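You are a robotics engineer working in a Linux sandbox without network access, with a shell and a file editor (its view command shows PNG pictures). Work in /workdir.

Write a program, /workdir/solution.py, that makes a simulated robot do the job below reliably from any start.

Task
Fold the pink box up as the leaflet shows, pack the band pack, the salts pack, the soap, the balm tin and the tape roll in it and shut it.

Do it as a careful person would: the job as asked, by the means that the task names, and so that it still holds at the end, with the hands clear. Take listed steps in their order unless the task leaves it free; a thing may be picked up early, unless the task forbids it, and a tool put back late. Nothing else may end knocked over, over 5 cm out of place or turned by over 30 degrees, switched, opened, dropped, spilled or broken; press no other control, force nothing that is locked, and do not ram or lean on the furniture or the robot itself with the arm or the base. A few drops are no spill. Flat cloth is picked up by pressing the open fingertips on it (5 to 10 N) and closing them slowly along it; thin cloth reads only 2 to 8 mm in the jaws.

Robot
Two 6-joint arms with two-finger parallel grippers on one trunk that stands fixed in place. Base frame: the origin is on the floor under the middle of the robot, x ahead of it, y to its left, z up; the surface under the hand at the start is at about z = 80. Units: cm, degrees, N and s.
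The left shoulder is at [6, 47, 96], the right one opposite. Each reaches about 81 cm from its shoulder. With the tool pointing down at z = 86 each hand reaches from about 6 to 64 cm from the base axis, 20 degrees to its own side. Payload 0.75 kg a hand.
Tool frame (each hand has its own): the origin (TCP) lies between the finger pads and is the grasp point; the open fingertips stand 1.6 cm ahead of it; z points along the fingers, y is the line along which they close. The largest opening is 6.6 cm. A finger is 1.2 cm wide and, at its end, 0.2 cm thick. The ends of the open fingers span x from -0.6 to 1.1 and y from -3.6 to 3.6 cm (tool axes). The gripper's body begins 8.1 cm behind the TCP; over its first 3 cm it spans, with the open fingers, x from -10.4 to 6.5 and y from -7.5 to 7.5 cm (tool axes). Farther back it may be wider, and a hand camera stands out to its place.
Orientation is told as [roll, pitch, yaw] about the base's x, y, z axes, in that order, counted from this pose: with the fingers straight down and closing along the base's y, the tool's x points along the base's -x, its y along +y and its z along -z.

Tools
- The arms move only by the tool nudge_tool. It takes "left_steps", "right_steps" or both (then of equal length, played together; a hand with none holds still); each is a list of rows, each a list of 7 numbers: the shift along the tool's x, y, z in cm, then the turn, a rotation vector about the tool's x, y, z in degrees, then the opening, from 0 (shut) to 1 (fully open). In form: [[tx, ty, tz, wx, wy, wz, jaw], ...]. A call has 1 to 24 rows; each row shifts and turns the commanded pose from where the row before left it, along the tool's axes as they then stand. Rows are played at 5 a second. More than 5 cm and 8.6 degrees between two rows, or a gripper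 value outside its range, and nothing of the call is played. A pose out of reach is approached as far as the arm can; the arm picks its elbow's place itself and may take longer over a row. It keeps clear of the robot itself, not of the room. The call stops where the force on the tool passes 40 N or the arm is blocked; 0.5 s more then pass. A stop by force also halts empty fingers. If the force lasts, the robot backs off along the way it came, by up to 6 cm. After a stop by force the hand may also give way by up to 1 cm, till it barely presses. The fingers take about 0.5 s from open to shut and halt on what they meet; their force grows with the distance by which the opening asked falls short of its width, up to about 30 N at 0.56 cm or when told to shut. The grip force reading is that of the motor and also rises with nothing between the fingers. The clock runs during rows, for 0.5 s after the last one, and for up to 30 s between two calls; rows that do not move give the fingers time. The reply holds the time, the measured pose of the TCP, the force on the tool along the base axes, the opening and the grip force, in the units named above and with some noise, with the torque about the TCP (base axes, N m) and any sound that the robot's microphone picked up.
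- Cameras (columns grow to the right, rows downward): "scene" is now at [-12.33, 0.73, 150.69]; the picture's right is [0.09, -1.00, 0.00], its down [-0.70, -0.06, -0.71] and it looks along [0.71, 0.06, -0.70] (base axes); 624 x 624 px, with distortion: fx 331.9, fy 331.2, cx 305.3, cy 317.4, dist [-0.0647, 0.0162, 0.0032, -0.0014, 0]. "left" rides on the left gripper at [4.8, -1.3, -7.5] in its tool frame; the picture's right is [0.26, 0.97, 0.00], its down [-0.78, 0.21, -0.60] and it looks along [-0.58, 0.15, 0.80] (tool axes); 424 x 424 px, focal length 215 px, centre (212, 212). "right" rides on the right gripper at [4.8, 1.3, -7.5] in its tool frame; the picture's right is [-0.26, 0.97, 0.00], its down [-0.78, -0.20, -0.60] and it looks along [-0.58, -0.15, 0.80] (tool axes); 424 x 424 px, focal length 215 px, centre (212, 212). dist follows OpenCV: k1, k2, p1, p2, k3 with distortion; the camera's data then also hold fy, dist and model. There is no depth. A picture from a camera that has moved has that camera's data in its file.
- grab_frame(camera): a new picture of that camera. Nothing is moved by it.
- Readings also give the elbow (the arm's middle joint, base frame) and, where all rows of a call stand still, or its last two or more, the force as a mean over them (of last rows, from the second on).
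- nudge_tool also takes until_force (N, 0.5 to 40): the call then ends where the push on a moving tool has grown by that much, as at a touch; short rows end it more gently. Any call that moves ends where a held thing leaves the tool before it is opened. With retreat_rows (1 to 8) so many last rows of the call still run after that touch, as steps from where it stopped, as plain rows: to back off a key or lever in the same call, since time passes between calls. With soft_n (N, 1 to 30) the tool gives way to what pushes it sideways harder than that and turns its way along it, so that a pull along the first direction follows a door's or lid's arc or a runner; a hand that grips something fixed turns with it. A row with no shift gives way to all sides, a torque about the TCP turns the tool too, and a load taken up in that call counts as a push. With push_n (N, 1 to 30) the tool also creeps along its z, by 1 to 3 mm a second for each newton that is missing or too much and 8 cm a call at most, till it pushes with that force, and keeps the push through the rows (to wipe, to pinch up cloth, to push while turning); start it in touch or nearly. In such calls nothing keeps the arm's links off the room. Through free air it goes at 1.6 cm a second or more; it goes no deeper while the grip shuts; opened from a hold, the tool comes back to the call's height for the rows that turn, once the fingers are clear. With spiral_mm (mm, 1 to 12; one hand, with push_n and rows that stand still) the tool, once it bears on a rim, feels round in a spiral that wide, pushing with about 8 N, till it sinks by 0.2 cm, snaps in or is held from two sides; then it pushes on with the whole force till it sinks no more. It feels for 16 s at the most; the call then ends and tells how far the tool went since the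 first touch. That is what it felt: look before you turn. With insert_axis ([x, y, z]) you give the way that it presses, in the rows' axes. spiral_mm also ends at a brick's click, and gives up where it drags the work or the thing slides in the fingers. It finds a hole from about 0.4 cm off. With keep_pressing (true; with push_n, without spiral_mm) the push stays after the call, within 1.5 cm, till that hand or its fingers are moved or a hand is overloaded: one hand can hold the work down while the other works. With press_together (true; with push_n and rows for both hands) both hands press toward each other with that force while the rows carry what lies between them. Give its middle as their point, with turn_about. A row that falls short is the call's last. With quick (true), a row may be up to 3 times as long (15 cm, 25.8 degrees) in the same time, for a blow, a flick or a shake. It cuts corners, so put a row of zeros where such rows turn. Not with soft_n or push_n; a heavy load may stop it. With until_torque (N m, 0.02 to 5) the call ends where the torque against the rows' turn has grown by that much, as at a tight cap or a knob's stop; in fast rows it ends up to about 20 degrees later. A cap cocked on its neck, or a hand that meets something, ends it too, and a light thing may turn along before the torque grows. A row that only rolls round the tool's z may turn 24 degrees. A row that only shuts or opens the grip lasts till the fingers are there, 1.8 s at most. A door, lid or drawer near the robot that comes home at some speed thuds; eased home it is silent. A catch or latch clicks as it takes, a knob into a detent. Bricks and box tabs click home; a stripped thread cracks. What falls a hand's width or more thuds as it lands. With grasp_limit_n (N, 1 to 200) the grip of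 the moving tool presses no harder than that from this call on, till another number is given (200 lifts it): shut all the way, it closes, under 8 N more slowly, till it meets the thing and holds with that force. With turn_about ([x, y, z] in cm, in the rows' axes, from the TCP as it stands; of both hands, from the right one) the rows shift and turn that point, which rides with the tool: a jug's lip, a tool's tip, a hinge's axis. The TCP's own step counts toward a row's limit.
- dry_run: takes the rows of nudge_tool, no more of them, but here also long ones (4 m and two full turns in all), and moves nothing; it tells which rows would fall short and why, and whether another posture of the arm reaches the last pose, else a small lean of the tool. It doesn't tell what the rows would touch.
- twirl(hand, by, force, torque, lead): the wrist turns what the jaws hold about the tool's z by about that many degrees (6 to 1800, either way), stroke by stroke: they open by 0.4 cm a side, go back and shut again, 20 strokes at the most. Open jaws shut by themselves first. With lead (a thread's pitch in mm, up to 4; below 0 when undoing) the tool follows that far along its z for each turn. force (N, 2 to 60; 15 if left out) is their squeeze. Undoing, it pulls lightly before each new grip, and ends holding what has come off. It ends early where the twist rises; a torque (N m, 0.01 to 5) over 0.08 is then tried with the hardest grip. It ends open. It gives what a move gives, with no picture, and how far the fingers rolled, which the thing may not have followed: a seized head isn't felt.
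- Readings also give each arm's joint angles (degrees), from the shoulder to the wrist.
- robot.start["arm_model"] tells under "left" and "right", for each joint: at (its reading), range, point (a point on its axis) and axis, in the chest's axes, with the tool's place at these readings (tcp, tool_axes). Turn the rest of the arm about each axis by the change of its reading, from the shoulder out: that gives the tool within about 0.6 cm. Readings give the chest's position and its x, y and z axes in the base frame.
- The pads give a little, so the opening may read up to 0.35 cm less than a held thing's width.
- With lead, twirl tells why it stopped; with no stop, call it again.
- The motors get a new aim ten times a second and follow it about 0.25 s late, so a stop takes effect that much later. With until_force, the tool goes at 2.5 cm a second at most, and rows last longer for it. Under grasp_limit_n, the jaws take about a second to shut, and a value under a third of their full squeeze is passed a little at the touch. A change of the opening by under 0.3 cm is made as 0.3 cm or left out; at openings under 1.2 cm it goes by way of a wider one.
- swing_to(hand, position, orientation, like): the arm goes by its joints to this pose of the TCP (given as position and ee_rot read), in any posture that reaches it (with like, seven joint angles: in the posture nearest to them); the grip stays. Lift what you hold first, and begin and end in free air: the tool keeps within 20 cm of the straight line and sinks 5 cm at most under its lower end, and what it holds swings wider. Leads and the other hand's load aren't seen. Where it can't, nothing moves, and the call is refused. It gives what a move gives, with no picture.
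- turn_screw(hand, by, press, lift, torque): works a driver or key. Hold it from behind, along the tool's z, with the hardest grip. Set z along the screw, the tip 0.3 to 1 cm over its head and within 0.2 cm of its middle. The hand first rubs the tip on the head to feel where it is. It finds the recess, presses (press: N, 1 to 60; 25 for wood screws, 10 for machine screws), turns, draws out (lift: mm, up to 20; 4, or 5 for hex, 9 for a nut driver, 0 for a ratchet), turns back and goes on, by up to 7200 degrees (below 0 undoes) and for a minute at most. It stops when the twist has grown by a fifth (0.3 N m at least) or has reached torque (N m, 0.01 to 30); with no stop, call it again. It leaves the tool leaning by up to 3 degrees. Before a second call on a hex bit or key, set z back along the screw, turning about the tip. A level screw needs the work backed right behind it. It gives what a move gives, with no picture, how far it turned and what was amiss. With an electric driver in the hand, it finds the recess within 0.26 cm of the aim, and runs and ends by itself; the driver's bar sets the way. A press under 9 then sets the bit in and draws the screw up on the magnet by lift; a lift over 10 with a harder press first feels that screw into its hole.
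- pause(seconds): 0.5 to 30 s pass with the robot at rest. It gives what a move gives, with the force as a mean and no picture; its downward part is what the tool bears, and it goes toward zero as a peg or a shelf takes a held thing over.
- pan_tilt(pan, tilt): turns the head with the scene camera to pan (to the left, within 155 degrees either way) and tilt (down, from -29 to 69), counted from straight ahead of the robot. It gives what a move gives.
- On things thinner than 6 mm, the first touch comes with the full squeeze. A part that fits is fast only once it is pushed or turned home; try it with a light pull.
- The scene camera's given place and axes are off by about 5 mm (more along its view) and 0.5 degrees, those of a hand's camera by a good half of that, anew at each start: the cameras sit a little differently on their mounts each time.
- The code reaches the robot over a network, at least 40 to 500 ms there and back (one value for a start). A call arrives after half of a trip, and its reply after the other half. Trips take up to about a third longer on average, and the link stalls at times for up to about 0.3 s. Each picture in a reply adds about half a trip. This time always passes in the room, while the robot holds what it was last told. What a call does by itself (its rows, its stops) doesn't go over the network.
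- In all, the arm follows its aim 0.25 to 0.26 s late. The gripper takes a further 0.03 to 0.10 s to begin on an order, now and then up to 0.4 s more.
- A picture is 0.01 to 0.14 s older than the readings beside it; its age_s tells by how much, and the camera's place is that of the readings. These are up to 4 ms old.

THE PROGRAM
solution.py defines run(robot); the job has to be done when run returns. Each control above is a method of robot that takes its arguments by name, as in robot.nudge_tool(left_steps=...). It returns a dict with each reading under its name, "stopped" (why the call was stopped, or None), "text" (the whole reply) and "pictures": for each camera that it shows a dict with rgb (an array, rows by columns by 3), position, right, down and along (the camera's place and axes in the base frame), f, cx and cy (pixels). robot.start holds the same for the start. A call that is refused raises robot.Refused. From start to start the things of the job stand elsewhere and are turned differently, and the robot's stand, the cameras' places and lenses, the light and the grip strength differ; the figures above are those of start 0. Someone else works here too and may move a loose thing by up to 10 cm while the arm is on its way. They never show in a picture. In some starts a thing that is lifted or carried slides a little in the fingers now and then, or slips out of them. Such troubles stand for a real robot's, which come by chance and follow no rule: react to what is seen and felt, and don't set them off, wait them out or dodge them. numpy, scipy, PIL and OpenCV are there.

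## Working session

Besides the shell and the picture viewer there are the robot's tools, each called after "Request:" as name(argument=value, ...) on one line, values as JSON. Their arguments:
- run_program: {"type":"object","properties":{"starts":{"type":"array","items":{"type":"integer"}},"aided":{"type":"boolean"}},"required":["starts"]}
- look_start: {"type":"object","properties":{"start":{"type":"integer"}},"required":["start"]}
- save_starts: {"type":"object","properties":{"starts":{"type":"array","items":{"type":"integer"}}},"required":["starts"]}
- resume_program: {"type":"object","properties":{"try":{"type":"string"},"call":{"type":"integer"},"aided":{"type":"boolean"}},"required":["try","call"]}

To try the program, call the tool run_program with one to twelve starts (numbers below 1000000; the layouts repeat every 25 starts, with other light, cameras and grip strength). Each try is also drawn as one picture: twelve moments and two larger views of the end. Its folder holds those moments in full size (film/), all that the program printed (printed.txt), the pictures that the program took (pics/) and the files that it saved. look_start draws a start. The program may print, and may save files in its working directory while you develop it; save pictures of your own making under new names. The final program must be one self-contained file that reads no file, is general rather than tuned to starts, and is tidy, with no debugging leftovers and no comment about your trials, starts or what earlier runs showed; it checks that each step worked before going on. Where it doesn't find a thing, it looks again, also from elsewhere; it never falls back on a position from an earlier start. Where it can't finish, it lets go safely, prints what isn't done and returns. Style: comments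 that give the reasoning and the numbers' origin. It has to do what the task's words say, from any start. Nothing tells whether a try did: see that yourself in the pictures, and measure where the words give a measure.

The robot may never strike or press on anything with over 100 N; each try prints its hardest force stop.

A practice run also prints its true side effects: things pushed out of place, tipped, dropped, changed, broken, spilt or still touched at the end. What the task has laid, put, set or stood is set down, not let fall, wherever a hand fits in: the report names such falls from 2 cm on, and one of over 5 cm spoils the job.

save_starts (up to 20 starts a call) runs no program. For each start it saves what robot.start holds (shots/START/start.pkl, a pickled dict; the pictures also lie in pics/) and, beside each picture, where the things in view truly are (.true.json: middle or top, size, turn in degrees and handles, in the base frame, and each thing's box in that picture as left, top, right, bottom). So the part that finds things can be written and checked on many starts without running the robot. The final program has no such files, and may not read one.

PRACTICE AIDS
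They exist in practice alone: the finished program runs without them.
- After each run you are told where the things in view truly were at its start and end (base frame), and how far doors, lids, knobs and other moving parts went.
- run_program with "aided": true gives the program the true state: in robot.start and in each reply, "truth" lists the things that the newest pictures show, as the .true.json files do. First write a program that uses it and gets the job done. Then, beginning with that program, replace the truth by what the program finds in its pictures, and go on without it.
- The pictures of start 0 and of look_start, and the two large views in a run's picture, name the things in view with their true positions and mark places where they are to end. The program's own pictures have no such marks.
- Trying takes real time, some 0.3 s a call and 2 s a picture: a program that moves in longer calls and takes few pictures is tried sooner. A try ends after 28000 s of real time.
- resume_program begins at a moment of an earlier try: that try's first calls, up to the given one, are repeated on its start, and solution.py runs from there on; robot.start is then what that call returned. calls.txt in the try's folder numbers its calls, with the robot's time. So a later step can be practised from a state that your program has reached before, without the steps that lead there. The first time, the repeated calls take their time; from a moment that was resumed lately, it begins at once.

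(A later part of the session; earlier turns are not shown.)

```bash
cd /workdir && cat src/35_goods.py src/58_main.py src/60_run.py src/57_lid.py
```

```text
# ---------------------------------------------------------------- the goods

COMPASS = np.array([(math.cos(a), math.sin(a)) for a in np.arange(24) * math.pi / 12])
FLAT, ON_SIDE, ON_END = [0, 1, 2], [0, 2, 1], [1, 2, 0]


class Good:
    """A thing to pack: its size (cm), its colour, and its place in the box's frame.

    p is the middle of its underside, and yaw the direction of its length. A thing that
    has fallen may stand on edge: stance tells which of its sizes is then its length, its
    width and its height.
    """

    def __init__(self, name, size, hues, slot, lid_only=False):
        self.name, self.flat_size, self.hues, self.slot = name, vec(*size), hues, slot
        self.disc, self.lid_only = size[0] == size[1], lid_only
        self.p, self.yaw, self.stance, self.misfit = None, 0.0, FLAT, 0.0
        self.handled = self.set_down = self.askew = False

    @property
    def size(self):
        return self.flat_size[self.stance]

    @property
    def round(self):
        return self.disc and self.stance is FLAT

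    def held(self, p, side, lean, gap=0.0):
        """The hand on it as it lies at p. The hand leans toward side, where its camera is.

        The fingertips stay above the tray's rim, which stands 0.6 cm over its floor.
        """
        height = max(0.75, self.size[2] - 1.45) + 0.5 * sin(lean)
        return Pose(p + height * Z, turn(Z, side - 180) @ turn(Y, -lean) @ DOWN, gap)

    def footprint(self, yaw, margin=0.0):
        """Points on and within its outline, counted from its middle."""
        ring = COMPASS if self.round else COMPASS / np.abs(COMPASS).max(1)[:, None]
        ring = ring * (self.size[:2] / 2 + margin) @ turn(Z, yaw).T[:2]
        return np.vstack([ring, ring / 2])

    def covers(self, points):
        scaled = ((points - self.p) @ turn(Z, self.yaw) / (self.size / 2))[..., :2]
        return np.linalg.norm(scaled, 2 if self.round else np.inf, axis=-1) < 1

    def corners(self, stance):
        """Points whose hull is the coloured part of the thing."""
        size = self.flat_size
        if self.disc:
            # The tin's colour is on a label, 0.2 cm inside its rim.
            outline = COMPASS * (size[0] / 2 - 0.2 * self.lid_only)
        else:
            outline = size[:2] / 2 * np.array([(1, 1), (1, -1), (-1, -1), (-1, 1)])
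        points = np.array([(*xy, s * size[2] / 2) for xy in outline for s in (1, -1)[:2 - self.lid_only]])
        return points[:, stance] + size[stance[2]] / 2 * Z

    def patches(self, view):
        """Outlines of the patches of its hue, at several depths of colour, as the light varies."""
        hue, saturation, value = cv2.split(cv2.cvtColor(
            cv2.GaussianBlur(view.rgb.astype(np.float32), (0, 0), 0.7), cv2.COLOR_RGB2HSV))
        depth = saturation * np.sqrt(value / np.percentile(value, 90))
        if self.hues:
            depth *= (hue > self.hues[0]) & (hue < self.hues[1])
        else:       # bare metal is greyer than the card, the bench and the tray, and lighter than the fingers
            depth = 2.2 * (np.median(saturation) - saturation) * (value > 0.22 * np.percentile(value, 90))
        for level in (0.12, 0.18, 0.26, 0.35, 0.43, 0.5, 0.57):
            raw = (depth > level).astype(np.uint8)
            # The coloured fringes of edges are rubbed out, and the white print is closed over.
            mask = cv2.morphologyEx(raw, cv2.MORPH_CLOSE, disc(3 if view.arm else 1))
            mask = cv2.morphologyEx(mask, cv2.MORPH_OPEN, disc(2 if view.arm else 1))
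            for outline in cv2.findContours(mask, cv2.RETR_EXTERNAL, cv2.CHAIN_APPROX_SIMPLE)[0]:
                hull = cv2.convexHull(outline)
                if cv2.contourArea(hull) > (200 if view.arm else 40):
                    inside = cv2.fillConvexPoly(np.zeros_like(raw), hull, 1) > 0
                    # A patch at a level far below its own colour has merged with something.
                    if raw[inside].mean() > 0.55 and np.percentile(depth[inside], 80) > max(0.22, 1.15 * level):
                        yield hull[:, 0].astype(float)

    def match(self, view, outline, stance, z):
        """Place and turn the thing so that it reaches as far as the patch in every direction.

        Returns the misfit in cm, the place and the yaw. Its height is free by a few mm.
        """
        size, extent = self.flat_size[stance], (outline @ COMPASS.T).max(0) + 0.4
        ray = view.rays((outline.min(0) + outline.max(0)) / 2)[0]
        if ray[2] > -0.2:
            return math.inf, None, 0.0
        middle = view.p + ray * (z + size[2] / 2 - view.p[2]) / ray[2]
        scale, corners = view.depth(middle) / view.f[0], self.corners(stance)
        span = (extent[:12] + extent[12:]).max() * scale / np.linalg.norm(self.flat_size[:2])
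        if not (0.4 < span < 1.8 and 15 < middle[0] < 68 and -45 < middle[1] < 60):
            return math.inf, None, 0.0

        def miss(s):
            points = corners @ turn(Z, s[3]).T + s[:3]
            return ((view.project(points) @ COMPASS.T).max(0) - extent) * scale

        def prior(s):
            return vec(0, 0, (s[2] - z) / 2, 0)

        best = (math.inf, None, 0.0)
        period = 360 if self.lid_only else 180
        for yaw in (0.0,) if self.disc and stance is FLAT else range(0, period, 45):
            s = vec(*middle[:2], z, yaw)
            for _ in range(7):
                r = miss(s)
                J = np.array([(miss(s + e) - r) / e.sum() for e in np.diag([0.02, 0.02, 0.02, 0.5])]).T
                w = 1 / (1 + (r / 0.3) ** 2)        # a hidden corner must not pull
                s -= np.linalg.solve((J.T * w) @ J + np.diag([1e-3, 1e-3, 0.5, 1e-4]), (J.T * w) @ r + prior(s))
            misfit = np.abs(miss(s)).mean() + 0.1 * abs(s[2] - z)
            if misfit < best[0]:
                best = misfit, s[:3], wrap(s[3], period)
        return best

    def find(self, view, within=None):
        """Look for it in a picture, on the bench and, if told so, near where it last was."""
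        found, outlines = [], list(self.patches(view))
        for stance in (FLAT, ON_SIDE, ON_END)[:3 - self.disc]:
            # Only a thing that has been handled can be on edge, and it has to look clearly so.
            doubt = 0.0 if stance is FLAT else 0.08
            if doubt and (not self.handled or any(f[0] < doubt + 0.03 for f in found)):
                break
            for outline in outlines:
                # Bench, box floor and tray lie within 0.4 cm of each other.
                misfit, p, yaw = self.match(view, outline, stance, TABLE + 0.3)
                if misfit + 2 * doubt < 0.4:
                    away = 0.0 if self.p is None else np.linalg.norm((p - self.p)[:2])
                    if within is None or away < within:
                        found.append((misfit + doubt + 0.005 * away, p, yaw, stance))
        if self.lid_only and self.handled and view.arm and not any(f[0] < 0.15 for f in found):
            # Upside down, the tin shows a grey disc, 0.3 cm wider than its label; its side mirrors the bench.
            upturned = Good(self.name, self.flat_size + (0.3, 0.3, 0), None, self.slot, lid_only=True)
            upturned.p = self.p
            if upturned.find(view, within) and upturned.misfit < (0.14 if within else 0.095):
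                found = [(upturned.misfit, upturned.p, 0.0, FLAT)]
        if found:
            self.misfit, self.p, self.yaw, self.stance = min(found, key=lambda f: f[0])
        return bool(found)


def make_goods():
    """Hues are in degrees. The slots leave room for the fingers on both sides of each thing."""
    return [Good("band pack", (7.0, 4.0, 2.2), (140, 205), (-4.2, 2.9)),
            Good("salts pack", (5.6, 4.0, 2.4), (248, 310), (-5.6, -2.7)),
            Good("soap", (6.2, 3.6, 1.9), (14, 44), (4.2, 2.9)),
            Good("balm tin", (4.4, 4.4, 1.9), (42, 70), (0.8, -2.7), lid_only=True),
            Good("tape roll", (4.6, 4.6, 2.5), (205, 247), (6.5, -2.7))]



    # ------------------------------------------------------------ the whole job

    def let_go(self):
        """Set down what the hands carry, open them and draw them clear."""
        for arm in (self.right, self.left):
            try:
                if any(good.handled and good.p is None and self.holds(arm, good) for good in self.goods):
                    arm.move(arm.goal.but(Z * (TABLE + 1.2 - arm.goal.tip[2])), speed=5, until_force=20)
                if arm.goal.tip[2] < TABLE + 22:
                    slack = arm.goal.but(0.5 * Z, gap=min(OPEN, arm.width + 1.5), press=0.0, squeeze=0.0)
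                    arm.move(slack, speed=3, rest=2)
                    arm.move(slack.but(-7 * slack.R[:, 2]), speed=6)
                arm.grip(OPEN)
                if arm is self.right:
                    arm.travel(PARKED, TABLE + 14)
            except (Trouble, self.robot.Refused) as trouble:
                print("Letting go: %s." % trouble)

    def bring(self, x, y):
        """Set the box square at a place, unless it is there. That also rights its near side."""
        for attempt in range(2):
            off = max(abs(self.box.p[0] - x) / 1.2, abs(self.box.p[1] - y) / 1.5, abs(self.box.yaw) / 4)
            if off > 1 or attempt == 0 and self.box.angle["side-"] < 84 and not self.locked:
                self.place(x, y, 0)

    def first_side(self, x, y):
        """The near side goes first, as it makes a handle to move the blank by."""
        tilts = range(-3, 58, 10)
        section = self.across("side-", *self.grasp_for("side-", tilts))
        # The strokes shove the blank some 3 cm away from the robot.
        if self.left.ease([section.pinning(4.5, t, 6, 0) for t in tilts]) < 0 or self.box.p[0] < x - 3:
            self.drag(x, y, self.box.yaw)
        self.fold("side-", 86, 150, 10)

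    def fold_ears(self, end):
        """Ears on a side that leans in would be pushed aside by the front wall, so the side is checked first."""
        if self.box.angle["front ear" + end] < 25 and self.box.angle["side" + end] < 81:
            self.fold("side" + end, 84, 150, 10)
        for ear in ("front ear", "back ear"):
            self.fold_ear(ear + end, 62)

    def steps(self, x, y):
        """The job in the leaflet's order: what is to be done, where the box has to be, and how.

        Far panels are in reach only with the box at x = 39.5. Near ones have to lie on the
        bench, which is sure to reach as near as the blank did. The box is kept to the left
        while its front wall lies flat by the tray, and then comes within the right arm's reach.
        """
        far, near, left, right = 39.5, np.clip(x, 39.5, 44.5), max(22, y + 1.5), max(22, y - 9.5)
        return [
            ("fold up the near side", None, lambda: self.first_side(near, left)),
            ("fold up the far side", (far, left), lambda: self.fold("side+", 86, 150, 10)),
            ("fold in the far ears", (far, left), lambda: self.fold_ears("+")),
            ("fold in the near ears", (near, left), lambda: self.fold_ears("-")),
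            ("crease the front wall's top", (far, left), lambda: self.fold("inner", 68, 160)),
            ("fold up the front wall", (far, left), lambda: (self.fold("front", 38, 88), self.straighten("side+"))),
            ("roll the front wall over", (far, right), self.roll_front),
            ("square the far back ear", (far, right), lambda: self.fold_ear("back ear+", 86)),
            ("fold up the far wing", (far, right), lambda: self.fold("wing+", 93, 172, 8)),
            ("fold up the flap", (far, right), lambda: self.fold("flap", 66, 125, 3)),
            ("square the near back ear", (46.5, right), lambda: self.fold_ear("back ear-", 86)),
            ("fold up the near wing", (46.5, right), lambda: self.fold("wing-", 93, 172, 8)),
            ("pack the goods", (far + 0.5, right), lambda: self.pack_all(far + 0.5, right)),
            ("shut the lid", None, self.shut)]

    def persist(self, what, place, action):
        """Do a step, and begin it anew if it goes wrong."""
        for _ in range(7):
            try:
                if place:
                    self.bring(*place)
                action()
                return True
            except (Trouble, self.robot.Refused) as trouble:
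                print("Trying to %s: %s." % (what, trouble))
                self.let_go()
        return False


def run(robot):
    job = Job(robot)
    undone = ["fold, pack and shut the box"]
    try:
        job.find_box()
        steps = job.steps(*job.box.p[:2])
        undone = [what for what, _, _ in steps]
        for step in steps:
            if not job.persist(*step):
                break
            undone.pop(0)
    except (Trouble, robot.Refused) as trouble:
        print("Giving up: %s." % trouble)
    print("Not done: %s." % "; ".join(undone) if undone else "The box is folded, packed and shut.")

    # ------------------------------------------------------------ shutting

    def chock(self, y, z):
        """The right hand's open fingertips, as a stop before the front wall."""
        for lean in (40, 44, 48, 52):
            # The gripper's body sinks as the hand leans.
            pose = Pose(self.box.at(LID_GRASP, FRONT_Y, 2.8 + 0.12 * (lean - 40)),
                        self.box.R @ turn(Z, 90) @ turn(Y, -lean) @ DOWN, OPEN)
            if self.right.ease([pose]) > 2:
                break
        return pose.but(self.box.R @ vec(0, y, z))

    def look_at_lid(self, hinges, behind=12):
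        high = LidPoses.corner(self.box.angle["back"], self.box.angle["lid"])[1] + 13
        self.left.travel(LidPoses(self.box).section.pose(behind, max(15, high), 0, OPEN), CLEAR)
        self.look(self.left, hinges)
        return self.box.angle["back"], self.box.angle["lid"]

    def raise_back(self):
        """Swing the lid up by its flap, along the arc that bends the back wall's crease.

        A fresh crease is stiff till it yields, and soft from then on, so the one that yields
        first takes the whole bend. An arc 2 mm too tight would buckle the lid's crease, while
        one too wide just lifts the box's back a little, and the goods' weight bends the right one.
        """
        arm, at, flap = self.left, LidPoses(self.box), self.box.angle["flap"]
        back, lid = self.box.angle["back"], self.box.angle["lid"]
        arm.travel(at.holding(back, lid, flap, 4.0, 6.5), CLEAR)
        arm.move(at.holding(back, lid, flap, 4.0), speed=6)
        arm.settle(0.3, 2)
        arm.move(at.holding(back, lid, flap), rest=3, grasp_limit_n=12)
        self.trace("flap held")
        arc = [(6, 6), (12, 10)] + [(b, 10) for b in range(20, 71, 10)]
        path = [at.holding(b, l, flap).but(self.box.R @ vec(0, 1 - b / 70, np.interp(b, (0, 20, 70), (0, 1.1, 0.6))))
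                for b, l in [(back, lid)] + arc if b >= back]
        if arm.move(*path, speed=5):
            arm.wait(8)
            self.trace("back up")
            arm.move(*[at.holding(b, l, flap).but(0.4 * Z) for b, l in ((58, 6), (48, 3), (40, 0))], speed=8)
        arm.grip(4.0)
        arm.move(arm.goal.but(-5 * arm.goal.R[:, 2]))
        self.box.angle.update(back=28, lid=0)

    def push_over(self):
        """Push the back wall up and the lid down, tuck the flap in and press the lid home."""
        arm, at = self.left, LidPoses(self.box)
        back, lid = self.box.angle["back"], self.box.angle["lid"]

        def behind(b, l, **place):
            return at.pushing(b, l, max(-70, b + l - 160), **place)

        way = [behind(back, lid, inset=-5, off=2.5), behind(back, lid, inset=2.1, off=1.2)]
        arm.travel(way[0], TABLE + 20)
        arm.move(way[1], speed=8)
        arm.settle(0.3, 2)
        # The back wall goes first: its crease is the softer, and the push has more leverage on it.
        # The flap's edge swings out between the jaws, and passes only if the push is near its crease.
        for b, l, inset in ((40, 10, 2.0), (60, 12, 2.0), (76, 16, 2.1), (82, 30, 2.6), (86, 42, 3.2)):
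            if b + l > back + lid:
                done = arm.move(behind(b, l, inset=inset), speed=7)
                self.trace("over %d" % (b + l))
                if not done or np.linalg.norm(arm.pose().tip - arm.goal.tip) > 1.5:
                    arm.move(*way[::-1], speed=7)
                    raise Trouble("the lid jams on its way")
                way.append(arm.goal)
        self.right.move(self.chock(-4, 1.2))
        self.right.travel(PARKED, TABLE + 6)
        # To pass the front wall the flap must be bent in by 98 degrees. That is done while the
        # lid is steep, with both fingertips sliding toward the crease, so that the light box
        # is pushed down and not away. Beyond 100 degrees the pinch holds by friction alone.
        high = max(0.0, arm.pose().tip[2] - arm.goal.tip[2])
        done = arm.move(*[at.tucking(*step) for step in (
            (38, self.box.angle["flap"] - 8, 3.3, 3.1), (39, 75, 3.2, 3.0), (41, 90, 3.05, 2.8),
            (44, 105, 2.9, 2.55), (48, 118, 2.75, 2.4), (58, 118, 2.75, 2.4), (68, 118, 2.75, 2.4),
            (77, 114, 2.75, 2.4), (80.5, 110, 2.75, 2.4))], speed=3, rest=2)
        self.trace("tucked")
        # A flap or wing that has landed on a wall keeps the hand from getting down.
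        if not done or arm.pose().tip[2] > arm.goal.tip[2] + high + 0.8:
            arm.move(at.pushing(90, 70, 10, 5.5, 2.75), *way[::-1], speed=6)
            raise Trouble("the flap does not go in")
        # The lid goes on down as the flap is let go, or the flap would lever itself out over the wall.
        arm.move(at.pushing(90, 84.5, 20, 3.5, 2.75, press=2), speed=1.5)
        self.trace("released")
        arm.move(at.pushing(90, 88, 0, 5.0, 2.75, press=2), at.pushing(90, 89, -8, 5.5, 2.75), speed=2)
        self.trace("down")
        self.press_lid(10)
        arm.move(arm.goal.but(14 * Z))

    def press_lid(self, seconds):
        """Held for a while, the creases lose some of the spring that the flap's friction has to bear."""
        arm = self.left
        home = LidPoses(self.box).pushing(90, 90, -10, 5.5, 2.75)
        arm.move(home, speed=2)
        arm.move(home.but(press=4), rest=3)
        arm.wait(seconds)
        self.trace("pressed")
        arm.move(home.but(1.5 * Z), home.but(5 * Z, gap=OPEN), speed=3)

    def close_lid(self):
        right = self.right
        anywhere = {"back": (0, 75), "lid": (-15, 66), "flap": (10, 110)}
        self.look_at_lid(anywhere if self.box.angle["back"] > 10 else {"flap": (10, 110)})
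        right.travel(self.chock(-5, 6.2), TABLE + 9)
        self.look(right)
        right.move(self.chock(-1.8, 0))
        right.settle(0.2, 2)
        right.move(self.chock(-0.3, 0), speed=3)
        back, lid = self.look_at_lid({})
        if back < 18:
            self.raise_back()
            back, lid = self.look_at_lid({"back": (0, 50), "lid": (-6, 50)})
        if back < 12:
            raise Trouble("the back wall does not stay up")
        self.push_over()
        # The rim of the open box looks much like a shut lid, but the goods give it away.
        views = self.view(), self.view(self.left)
        if any(good.find(view, within=5) for good in self.goods for view in views):
            raise Trouble("the lid has sprung open again")
        self.box.angle.update(back=90, lid=90, flap=88)

    def shut(self):
        if self.box.angle["back"] < 82:
            self.close_lid()
        for least in (176.5, 172):
            if sum(self.look_at_lid({"lid": (60, 95)}, -2)) > least:
                return
            self.left.travel(LidPoses(self.box).pushing(90, self.box.angle["lid"], -10, 5.5, 2.75, 2.0), CLEAR)
            self.press_lid(28)
        raise Trouble("the lid does not stay down")
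```

```bash
cd /workdir && cat src/00_head.py src/10_arm.py; cat final.py mk.sh
```

```text
import math
import re

import cv2
import numpy as np
from scipy.spatial.transform import Rotation

TABLE = 80.0            # height of the bench top, cm
OPEN = 6.6              # largest opening of the jaws, cm
TIP = np.array([0.3, 0.0, 1.6])         # midway between the fingertips, in tool axes
DOWN = np.diag([-1.0, 1.0, -1.0])       # tool axes at orientation [0, 0, 0]
X, Y, Z = np.eye(3)


class Trouble(Exception):
    """A step did not work and cannot be put right."""


# ---------------------------------------------------------------- geometry

def rot(v):
    """Rotation matrix of a rotation vector in radians."""
    a = math.sqrt(v[0] * v[0] + v[1] * v[1] + v[2] * v[2])
    if a < 1e-12:
        return np.eye(3)
    x, y, z = v[0] / a, v[1] / a, v[2] / a
    c, s = math.cos(a), math.sin(a)
    k = 1 - c
    return np.array([[c + x * x * k, x * y * k - z * s, x * z * k + y * s],
                     [x * y * k + z * s, c + y * y * k, y * z * k - x * s],
                     [x * z * k - y * s, y * z * k + x * s, c + z * z * k]])


def turn(axis, degrees):
    return rot(unit(axis) * math.radians(degrees))


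def rotvec(R):
    return Rotation.from_matrix(R).as_rotvec()


def unit(v):
    v = np.asarray(v, float)
    return v / np.linalg.norm(v)


def orthonormal(R):
    u, _, vt = np.linalg.svd(R)
    return u @ vt


def wrap(degrees, period=360.0):
    return (degrees + period / 2) % period - period / 2


def vec(*values):
    return np.array(values, float)


# ---------------------------------------------------------------- the arms

HAND = 21.7                     # cm from the wrist to the fingertips
MOVING = [0, 1, 3, 4, 5, 6]     # the third of the seven listed joints is rigid
STIFFNESS = 100 * vec(140, 280, 240, 30, 50, 20)     # N cm a radian, from pressing on the bench


class Chain:
    """Kinematics of one arm, from robot.start["arm_model"]."""

    def __init__(self, model, chest):
        self.at = np.radians(np.array(model["at"])[MOVING])
        self.range = np.radians(np.array(model["range"])[MOVING])
        self.point = np.array(model["point"])[MOVING] + chest
        self.axis = np.array([unit(model["axis"][j]) for j in MOVING])
        self.tcp = np.array(model["tcp"]) + chest
        self.R = orthonormal(np.array(model["tool_axes"]).T)
        self.shoulder, elbow, wrist = self.point[[1, 2, 4]]
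        self.length = np.linalg.norm(elbow - self.shoulder) + np.linalg.norm(wrist - elbow)
        self.wrist = (wrist - self.tcp) @ self.R        # in tool axes

    def forward(self, q):
        """TCP, tool axes, joint axes and joint places at the joint angles q."""
        R, t = np.eye(3), np.zeros(3)
        axes, points = [], []
        for a, p, d in zip(self.axis, self.point, q - self.at):
            axes.append(R @ a)
            points.append(R @ p + t)
            step = rot(a * d)
            R, t = R @ step, R @ (p - step @ p) + t
        return R @ self.tcp + t, R @ self.R, np.array(axes), np.array(points)

    def inverse(self, p, R, q):
        """Joint angles near q for a pose, and by how much they miss it (cm)."""
        q = q.copy()
        for _ in range(40):
            p1, R1, axes, points = self.forward(q)
            # A turn counts with the 20 cm from the wrist to the TCP.
            miss = np.r_[p - p1, 20 * rotvec(R @ R1.T)]
            if np.abs(miss).max() < 2e-3:
                break
            J = np.vstack([np.cross(axes, p1 - points).T, 20 * axes.T])
            d = np.linalg.solve(J.T @ J + 0.3 * np.eye(6), J.T @ miss)
            q = np.clip(q + d * min(1, 0.4 / (np.abs(d).max() + 1e-12)), *self.range.T)
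        return q, float(np.linalg.norm(miss))


class Pose:
    """The place of the point midway between the fingertips, the tool's axes, the opening (cm).

    press (N) is the push down on the bench; squeeze (cm) is how far the opening that is
    asked for falls short of the true one.
    """

    def __init__(self, tip, R, gap, press=0.0, squeeze=0.0):
        self.tip, self.R, self.gap = np.array(tip, float), R, gap
        self.press, self.squeeze = press, squeeze

    def but(self, shift=0.0, **changes):
        other = Pose(**dict(vars(self), **changes))
        other.tip += shift
        return other

    def toward(self, other, f):
        blend = {k: (1 - f) * v + f * getattr(other, k) for k, v in vars(self).items()}
        return Pose(**dict(blend, R=rot(f * rotvec(other.R @ self.R.T)) @ self.R))


class Arm:
    """One arm, driven in true coordinates.

    Two things stand between a command and the fingertips. Each joint trails its
    command by a dead band, which is learnt from the readings and added ahead of time.
    And each joint's reading is off by a steady angle, which the hand camera measures.
    """

    def __init__(self, robot, name):
        self.robot, self.name, self.other = robot, name, None
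        start = robot.start
        # The arm as the robot reckons it, and as it truly is.
        self.chain, self.body = (Chain(start["arm_model"][name], np.array(start["chest position"])) for _ in "12")
        self.clicks = 0
        self.take(start)
        self.command = self.chain.forward(self.q)[:2]
        self.q_command = self.q.copy()
        self.learnt = np.zeros((2, 6))
        self.adrift = True              # the robot's own command is not known exactly
        self.sights, self.stand = [], np.zeros(3)
        self.twist, self.offset = np.eye(3), np.zeros(3)    # the last sight, beyond what the joints explain
        self.mount = np.zeros(3)        # the camera's true place less its given one, tool axes
        self.finger_scores = {-1: 0.0, 1: 0.0}
        self.goal = self.pose()

    def take(self, reply):
        self.reply = reply
        self.clicks += " ".join(re.findall(r"heard: (.*)", reply["text"])).count("click")
        self.read_p = np.array(reply[self.name + "_position"], float)
        self.read_R = Rotation.from_euler(
            "xyz", reply[self.name + "_ee_rot"], degrees=True).as_matrix() @ DOWN
        self.width = reply[self.name + "_grip_width"]
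        rough = np.radians(np.array(reply[self.name + "_joint angles"])[MOVING])
        self.q = self.chain.inverse(self.read_p, self.read_R, rough)[0]

    def pose(self, q=None):
        """Where the hand truly is, or would be at the readings q."""
        p, R = self.body.forward(self.q if q is None else q)[:2]
        return Pose(p + self.offset + self.twist @ R @ TIP, self.twist @ R, self.width)

    def sight(self, p, R):
        """Take in where the TCP has been seen, and fit the joints' errors to all sights so far.

        A sight is good to about 0.3 cm and 0.4 degrees. Sights err alike, so that many
        count as ten. The last three unknowns are a shift of the whole arm.
        """
        p1, R1, axes, points = self.body.forward(self.q)
        J = np.block([[np.cross(axes, p1 - points).T, np.eye(3)], [axes.T, np.zeros((3, 3))]])
        miss = np.r_[p - p1, rotvec(R @ R1.T)] + J[:, :6] @ (self.chain.at - self.body.at)
        self.sights.append(np.c_[J, miss] / np.repeat([0.3, math.radians(0.4)], 3)[:, None])
        rows = np.vstack(self.sights) * min(1, 10 / len(self.sights)) ** 0.5
        usual = np.r_[np.radians([0.8, 0.3, 0.4, 2.5, 1.3, 3.0]), 0.5, 0.5, 0.5]
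        errors = np.linalg.solve(rows[:, :9].T @ rows[:, :9] + np.diag(usual ** -2), rows[:, :9].T @ rows[:, 9])
        self.body.at, self.stand = self.chain.at - errors[:6], errors[6:]
        p1, R1 = self.body.forward(self.q)[:2]
        self.twist, self.offset = R @ R1.T, p - p1

    def solve(self, pose, q):
        return self.body.inverse(pose.tip - pose.R @ TIP - self.offset, self.twist.T @ pose.R, q)

    def load(self, pose, q):
        """Lead of the command over each joint that makes the pose's push."""
        tcp, R, axes, points = self.chain.forward(q)
        return -pose.press * np.cross(axes, tcp + R @ TIP - points)[:, 2] / STIFFNESS

    def band(self, q):
        """Lead of the command over each joint as it moves down (row 0) or up (row 1).

        Measured in slow steps. The shoulder's friction grows with the arm's reach.
        """
        wrist = self.chain.forward(q)[3][4]
        reach = np.linalg.norm((wrist - self.chain.shoulder)[:2])
        lift = max(0.5, 1.15 + 0.06 * (reach - 38))
        return self.learnt + np.radians([[-0.2, -lift, -0.55, -0.25, -0.3, -0.3],
                                         [0.25, 1.15, 0.45, 0.35, 0.35, 0.3]])

    def plan(self, poses, speed):
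        """Rows that lead through the poses; a row takes 0.2 s and speed is in cm/s."""
        path, last = [], self.goal
        for pose in poses:
            # A turn moves the wrist, 20 cm behind the tips, about 0.35 cm a degree.
            angle = math.degrees(np.linalg.norm(rotvec(pose.R @ last.R.T)))
            way = np.linalg.norm(pose.tip - last.tip)
            n = max(1, math.ceil(max(way, 0.2 * angle) / (0.2 * speed) - 0.01),
                    math.ceil(angle / 6.5), math.ceil(way / 3))
            path += [last.toward(pose, (i + 1) / n) for i in range(n)]
            last = pose
        rows, states = [], []
        # An arm that presses is bent out of the pose, and must not try to get back to it.
        q = self.solve(self.goal, self.q)[0] if self.goal.press else self.q
        p0, R0 = self.command
        lead = self.q_command - q - self.load(self.goal, q)
        rising, turned = self.goal.press > 0 > lead[1], q[1]
        for pose in path:
            q1, miss = self.solve(self.in_reach(pose, 0.15), q)
            if miss > 0.5:
                raise Trouble("a pose is out of the %s arm's reach" % self.name)
            band = self.band(q1)
            moves = np.abs(q1 - q) > math.radians(0.05)
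            lead = np.where(moves, np.where(q1 > q, band[1], band[0]), np.clip(lead, *band))
            if not -math.radians(0.25) < q1[1] - turned < math.radians(0.05):
                rising, turned = q1[1] < turned, q1[1]
            if pose.press > 0:
                # A shoulder at rest would swallow the push, and a rising one, given its
                # whole lead, would lift the fingertip off: both err toward pressing harder.
                lead[1] = band[0, 1] * max(0.25, 1 - pose.press / 13) if rising else band[1, 1]
            q_command = q1 + lead + self.load(pose, q1)
            q = np.where(moves, q1, q)
            p1, R1 = self.chain.forward(q_command)[:2]
            spin = rotvec(R0.T @ R1)
            n = max(math.ceil(np.linalg.norm(p1 - p0) / 4.9),
                    math.ceil(math.degrees(np.linalg.norm(spin)) / 8.5), 1)
            for i in range(n):
                Ri = R0 @ rot(spin * i / n)
                rows.append([float(v) for v in (*(Ri.T @ (p1 - p0) / n), *np.degrees(spin / n),
                                                min(1.0, max(0.0, (pose.gap - pose.squeeze) / OPEN)))])
                states.append((q_command, pose))
            p0, R0 = p1, R1
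        return rows, states

    def posture(self, pose):
        """Joint angles for a pose, with the elbow up and the wrist bent down."""
        q = np.radians([30.0, 25, 95, 0, 55, 30])
        wrist = pose.tip - HAND * pose.R[:, 2]
        pointing = rotvec(Rotation.align_vectors(pose.R[:, 2], -Z)[0].as_matrix())
        for f in (0.0, 0.35, 0.7, 1.0):
            R = rot(f * pointing) @ DOWN
            q = self.solve(Pose(wrist + HAND * R[:, 2], R, 0), q)[0]
        _, R, axes, _ = self.body.forward(q)
        q[5] = math.radians(wrap(math.degrees(q[5] + rotvec(self.twist.T @ pose.R @ R.T) @ axes[5])))
        return self.solve(pose, q)

    def ease(self, poses, elbow=22):
        """Degrees left to the nearest awkward posture along a path; below 0 it is no good.

        Awkward are a joint's stop, an elbow near straight (it then reads 11) and a wrist
        near straight, where the forearm and the hand would have to spin against each other.
        """
        q, miss = self.posture(poses[0])
        least = math.inf
        for pose in poses:
            q, miss = self.solve(pose, q)
            if miss > 0.1:
                return -90 - miss
            a, (low, high) = np.degrees(q), np.degrees(self.chain.range.T)
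            least = min(least, (a - low).min() - 6, (high - a).min() - 6, a[2] - elbow, abs(a[4]) - 14)
        return least

    def in_reach(self, pose, margin):
        """The pose, drawn toward the shoulder by up to 4 cm if the arm is too short for it."""
        wrist = (pose.tip - pose.R @ TIP - self.offset + self.twist.T @ pose.R @ self.chain.wrist
                 - self.chain.shoulder)
        out = np.linalg.norm(wrist[:2])
        short = out - math.sqrt((self.chain.length - margin) ** 2 - wrist[2] ** 2)
        return pose.but(-np.clip(short, 0, 4) / out * wrist * vec(1, 1, 0))

    def travel(self, pose, over, speed=22.0, carrying=False):
        """Go to a pose through free air, with the fingertips at the height over or higher."""
        start = self.goal.but(press=0.0, squeeze=0.0)
        up, down = (self.in_reach(p.but(Z * (over - p.tip[2])), 0.6) if over > p.tip[2] + 0.2 else p
                    for p in (start, pose))
        path = [] if up is start else [up]
        # Friction acts alike both ways: a lead that does not must be an error of the command.
        self.adrift |= np.abs(self.learnt.mean(0)).max() > math.radians(0.65)
        self.learnt = 0.8 * self.learnt         # part of what was learnt holds in one posture only
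        if self.adrift and self.move(up, speed=speed, carrying=carrying):
            self.find_command()
            path = []
        q0, (q1, miss) = self.solve(up, self.q)[0], self.posture(down)
        if miss > 0.1:
            raise Trouble("a pose is out of the %s arm's reach" % self.name)
        # The joints are blended, so that the hand rolls the way its stops allow.
        n = 1 + int(np.abs(q1 - q0).max() / math.radians(20))
        for f in np.arange(1, n) / n:
            path.append(self.in_reach(up.toward(down, f).but(R=self.pose(q0 + f * (q1 - q0)).R), 0.6))
        path += [down] if down is pose else [down, pose]
        if not self.move(*path, speed=speed, carrying=carrying):
            raise Trouble("the %s arm was stopped on its way" % self.name)

    def find_command(self):
        """After a stop, the robot's command lies somewhere within the dead bands.

        Each joint is turned to and fro, which lifts the hand by about 2 cm. What it
        trails by both ways, beyond its band, is the error of the command as reckoned here.
        """
        goal, errors = self.goal, []
        there = vec(1.2, -3.5, 2.2, 1.6, 1.8, 1.6)
        lifted = self.pose(self.solve(goal, self.q)[0] + np.radians(there))
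        self.adrift, self.learnt = False, self.learnt - self.learnt.mean(0)
        for pose, way in ((goal.but(tip=lifted.tip, R=lifted.R), there), (goal, -there)):
            if not self.move(pose, speed=8):
                return
            band = self.band(self.q)
            errors.append(self.q_command - self.q - np.where(way > 0, band[1], band[0]))
        self.q_command = self.q_command - np.mean(errors, axis=0)
        self.command = self.chain.forward(self.q_command)[:2]

    def move(self, *poses, speed=12.0, rest=0, carrying=False, **options):
        """Go through the poses; rest adds so many rows that stand still.

        Returns whether it got through. The robot also stops when a grip goes slack,
        which matters only while it is carrying something.
        """
        rows, states = self.plan(poses, speed)
        rows += [[0.0] * 6 + rows[-1][6:]] * rest
        states += states[-1:] * rest
        for i in range(0, len(rows), 24):
            self.take(self.robot.nudge_tool(**{self.name + "_steps": rows[i:i + 24]}, **options))
            self.q_command, self.goal = states[min(i + 24, len(rows)) - 1]
            self.command = self.chain.forward(self.q_command)[:2]
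            stopped = self.reply["stopped"]
            if stopped or "out of reach" in self.reply["text"]:
                self.fell_short()
                slack = re.search(r"row (\d+).*left the tool", stopped or "")
                if carrying or not slack:
                    return False
                left_over = [pose for _, pose in states[i + int(slack.group(1)) - 1:]]
                return self.move(*left_over, speed=speed, **options)
        return True

    def fell_short(self):
        self.halt(self.reply)
        if self.reply["stopped"]:
            # A stop halts both arms, so the other one has to take up its push again.
            holding = self.other.goal
            self.other.halt(self.reply)
            if holding.press:
                self.other.move(*ramp(self.other.goal, holding, 2))

    def halt(self, reply):
        """The robot has dropped its command and holds where it is."""
        self.take(reply)
        self.q_command, self.adrift = self.q.copy(), True
        self.command = self.chain.forward(self.q)[:2]
        self.goal = self.pose().but(gap=self.goal.gap)

    def settle(self, within=0.08, tries=4, free=True):
        """Close in on the goal, and learn the dead bands on the way.

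        A hand that may not be free would take a touch for friction, so it learns nothing for good.
        """
        known = self.learnt.copy()
        for _ in range(tries):
            now = self.pose()
            angle = np.linalg.norm(rotvec(self.goal.R @ now.R.T))
            if np.linalg.norm(now.tip - self.goal.tip) + 3 * angle < within + 0.02:
                break
            before = self.q
            wanted = self.solve(self.goal, before)[0] - before
            self.move(self.goal)
            band, lead = self.band(self.q), self.q_command - self.q
            for j in np.flatnonzero(np.abs(wanted) > math.radians(0.05)):
                side = int(wanted[j] > 0)
                self.learnt[side, j] += 0.7 * np.clip(lead[j] - band[side, j], -0.01, 0.01)
        if not free:
            self.learnt = known
        # Friction does not explain a hand that stays this far off.
        self.adrift |= np.linalg.norm(self.pose().tip - self.goal.tip) > 1.0

    def wait(self, seconds):
        self.take(self.robot.pause(seconds=seconds))
        if self.reply["stopped"]:
            self.fell_short()

    def grip(self, gap, **options):
        return self.move(self.goal.but(gap=gap), **options)


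import glob,re,py_compile
s=''.join(open(f).read() for f in sorted(glob.glob('/workdir/src/[0-6]*.py')))
s=re.sub(r'(?m)^ *self\.(trace|looked)\(.*\n','',s)
s=re.sub(r'\n{4,}','\n\n\n',s)
open('/workdir/solution.py','w').write(s); py_compile.compile('/workdir/solution.py',doraise=True); print(s.count('\n'),'lines')
cd /workdir; cat src/[0-5]*.py src/dbg.py src/dev_job.py src/$1.py > solution.py; echo "TO = '${2:-shut}'" >> solution.py; python3 -m py_compile solution.py
```

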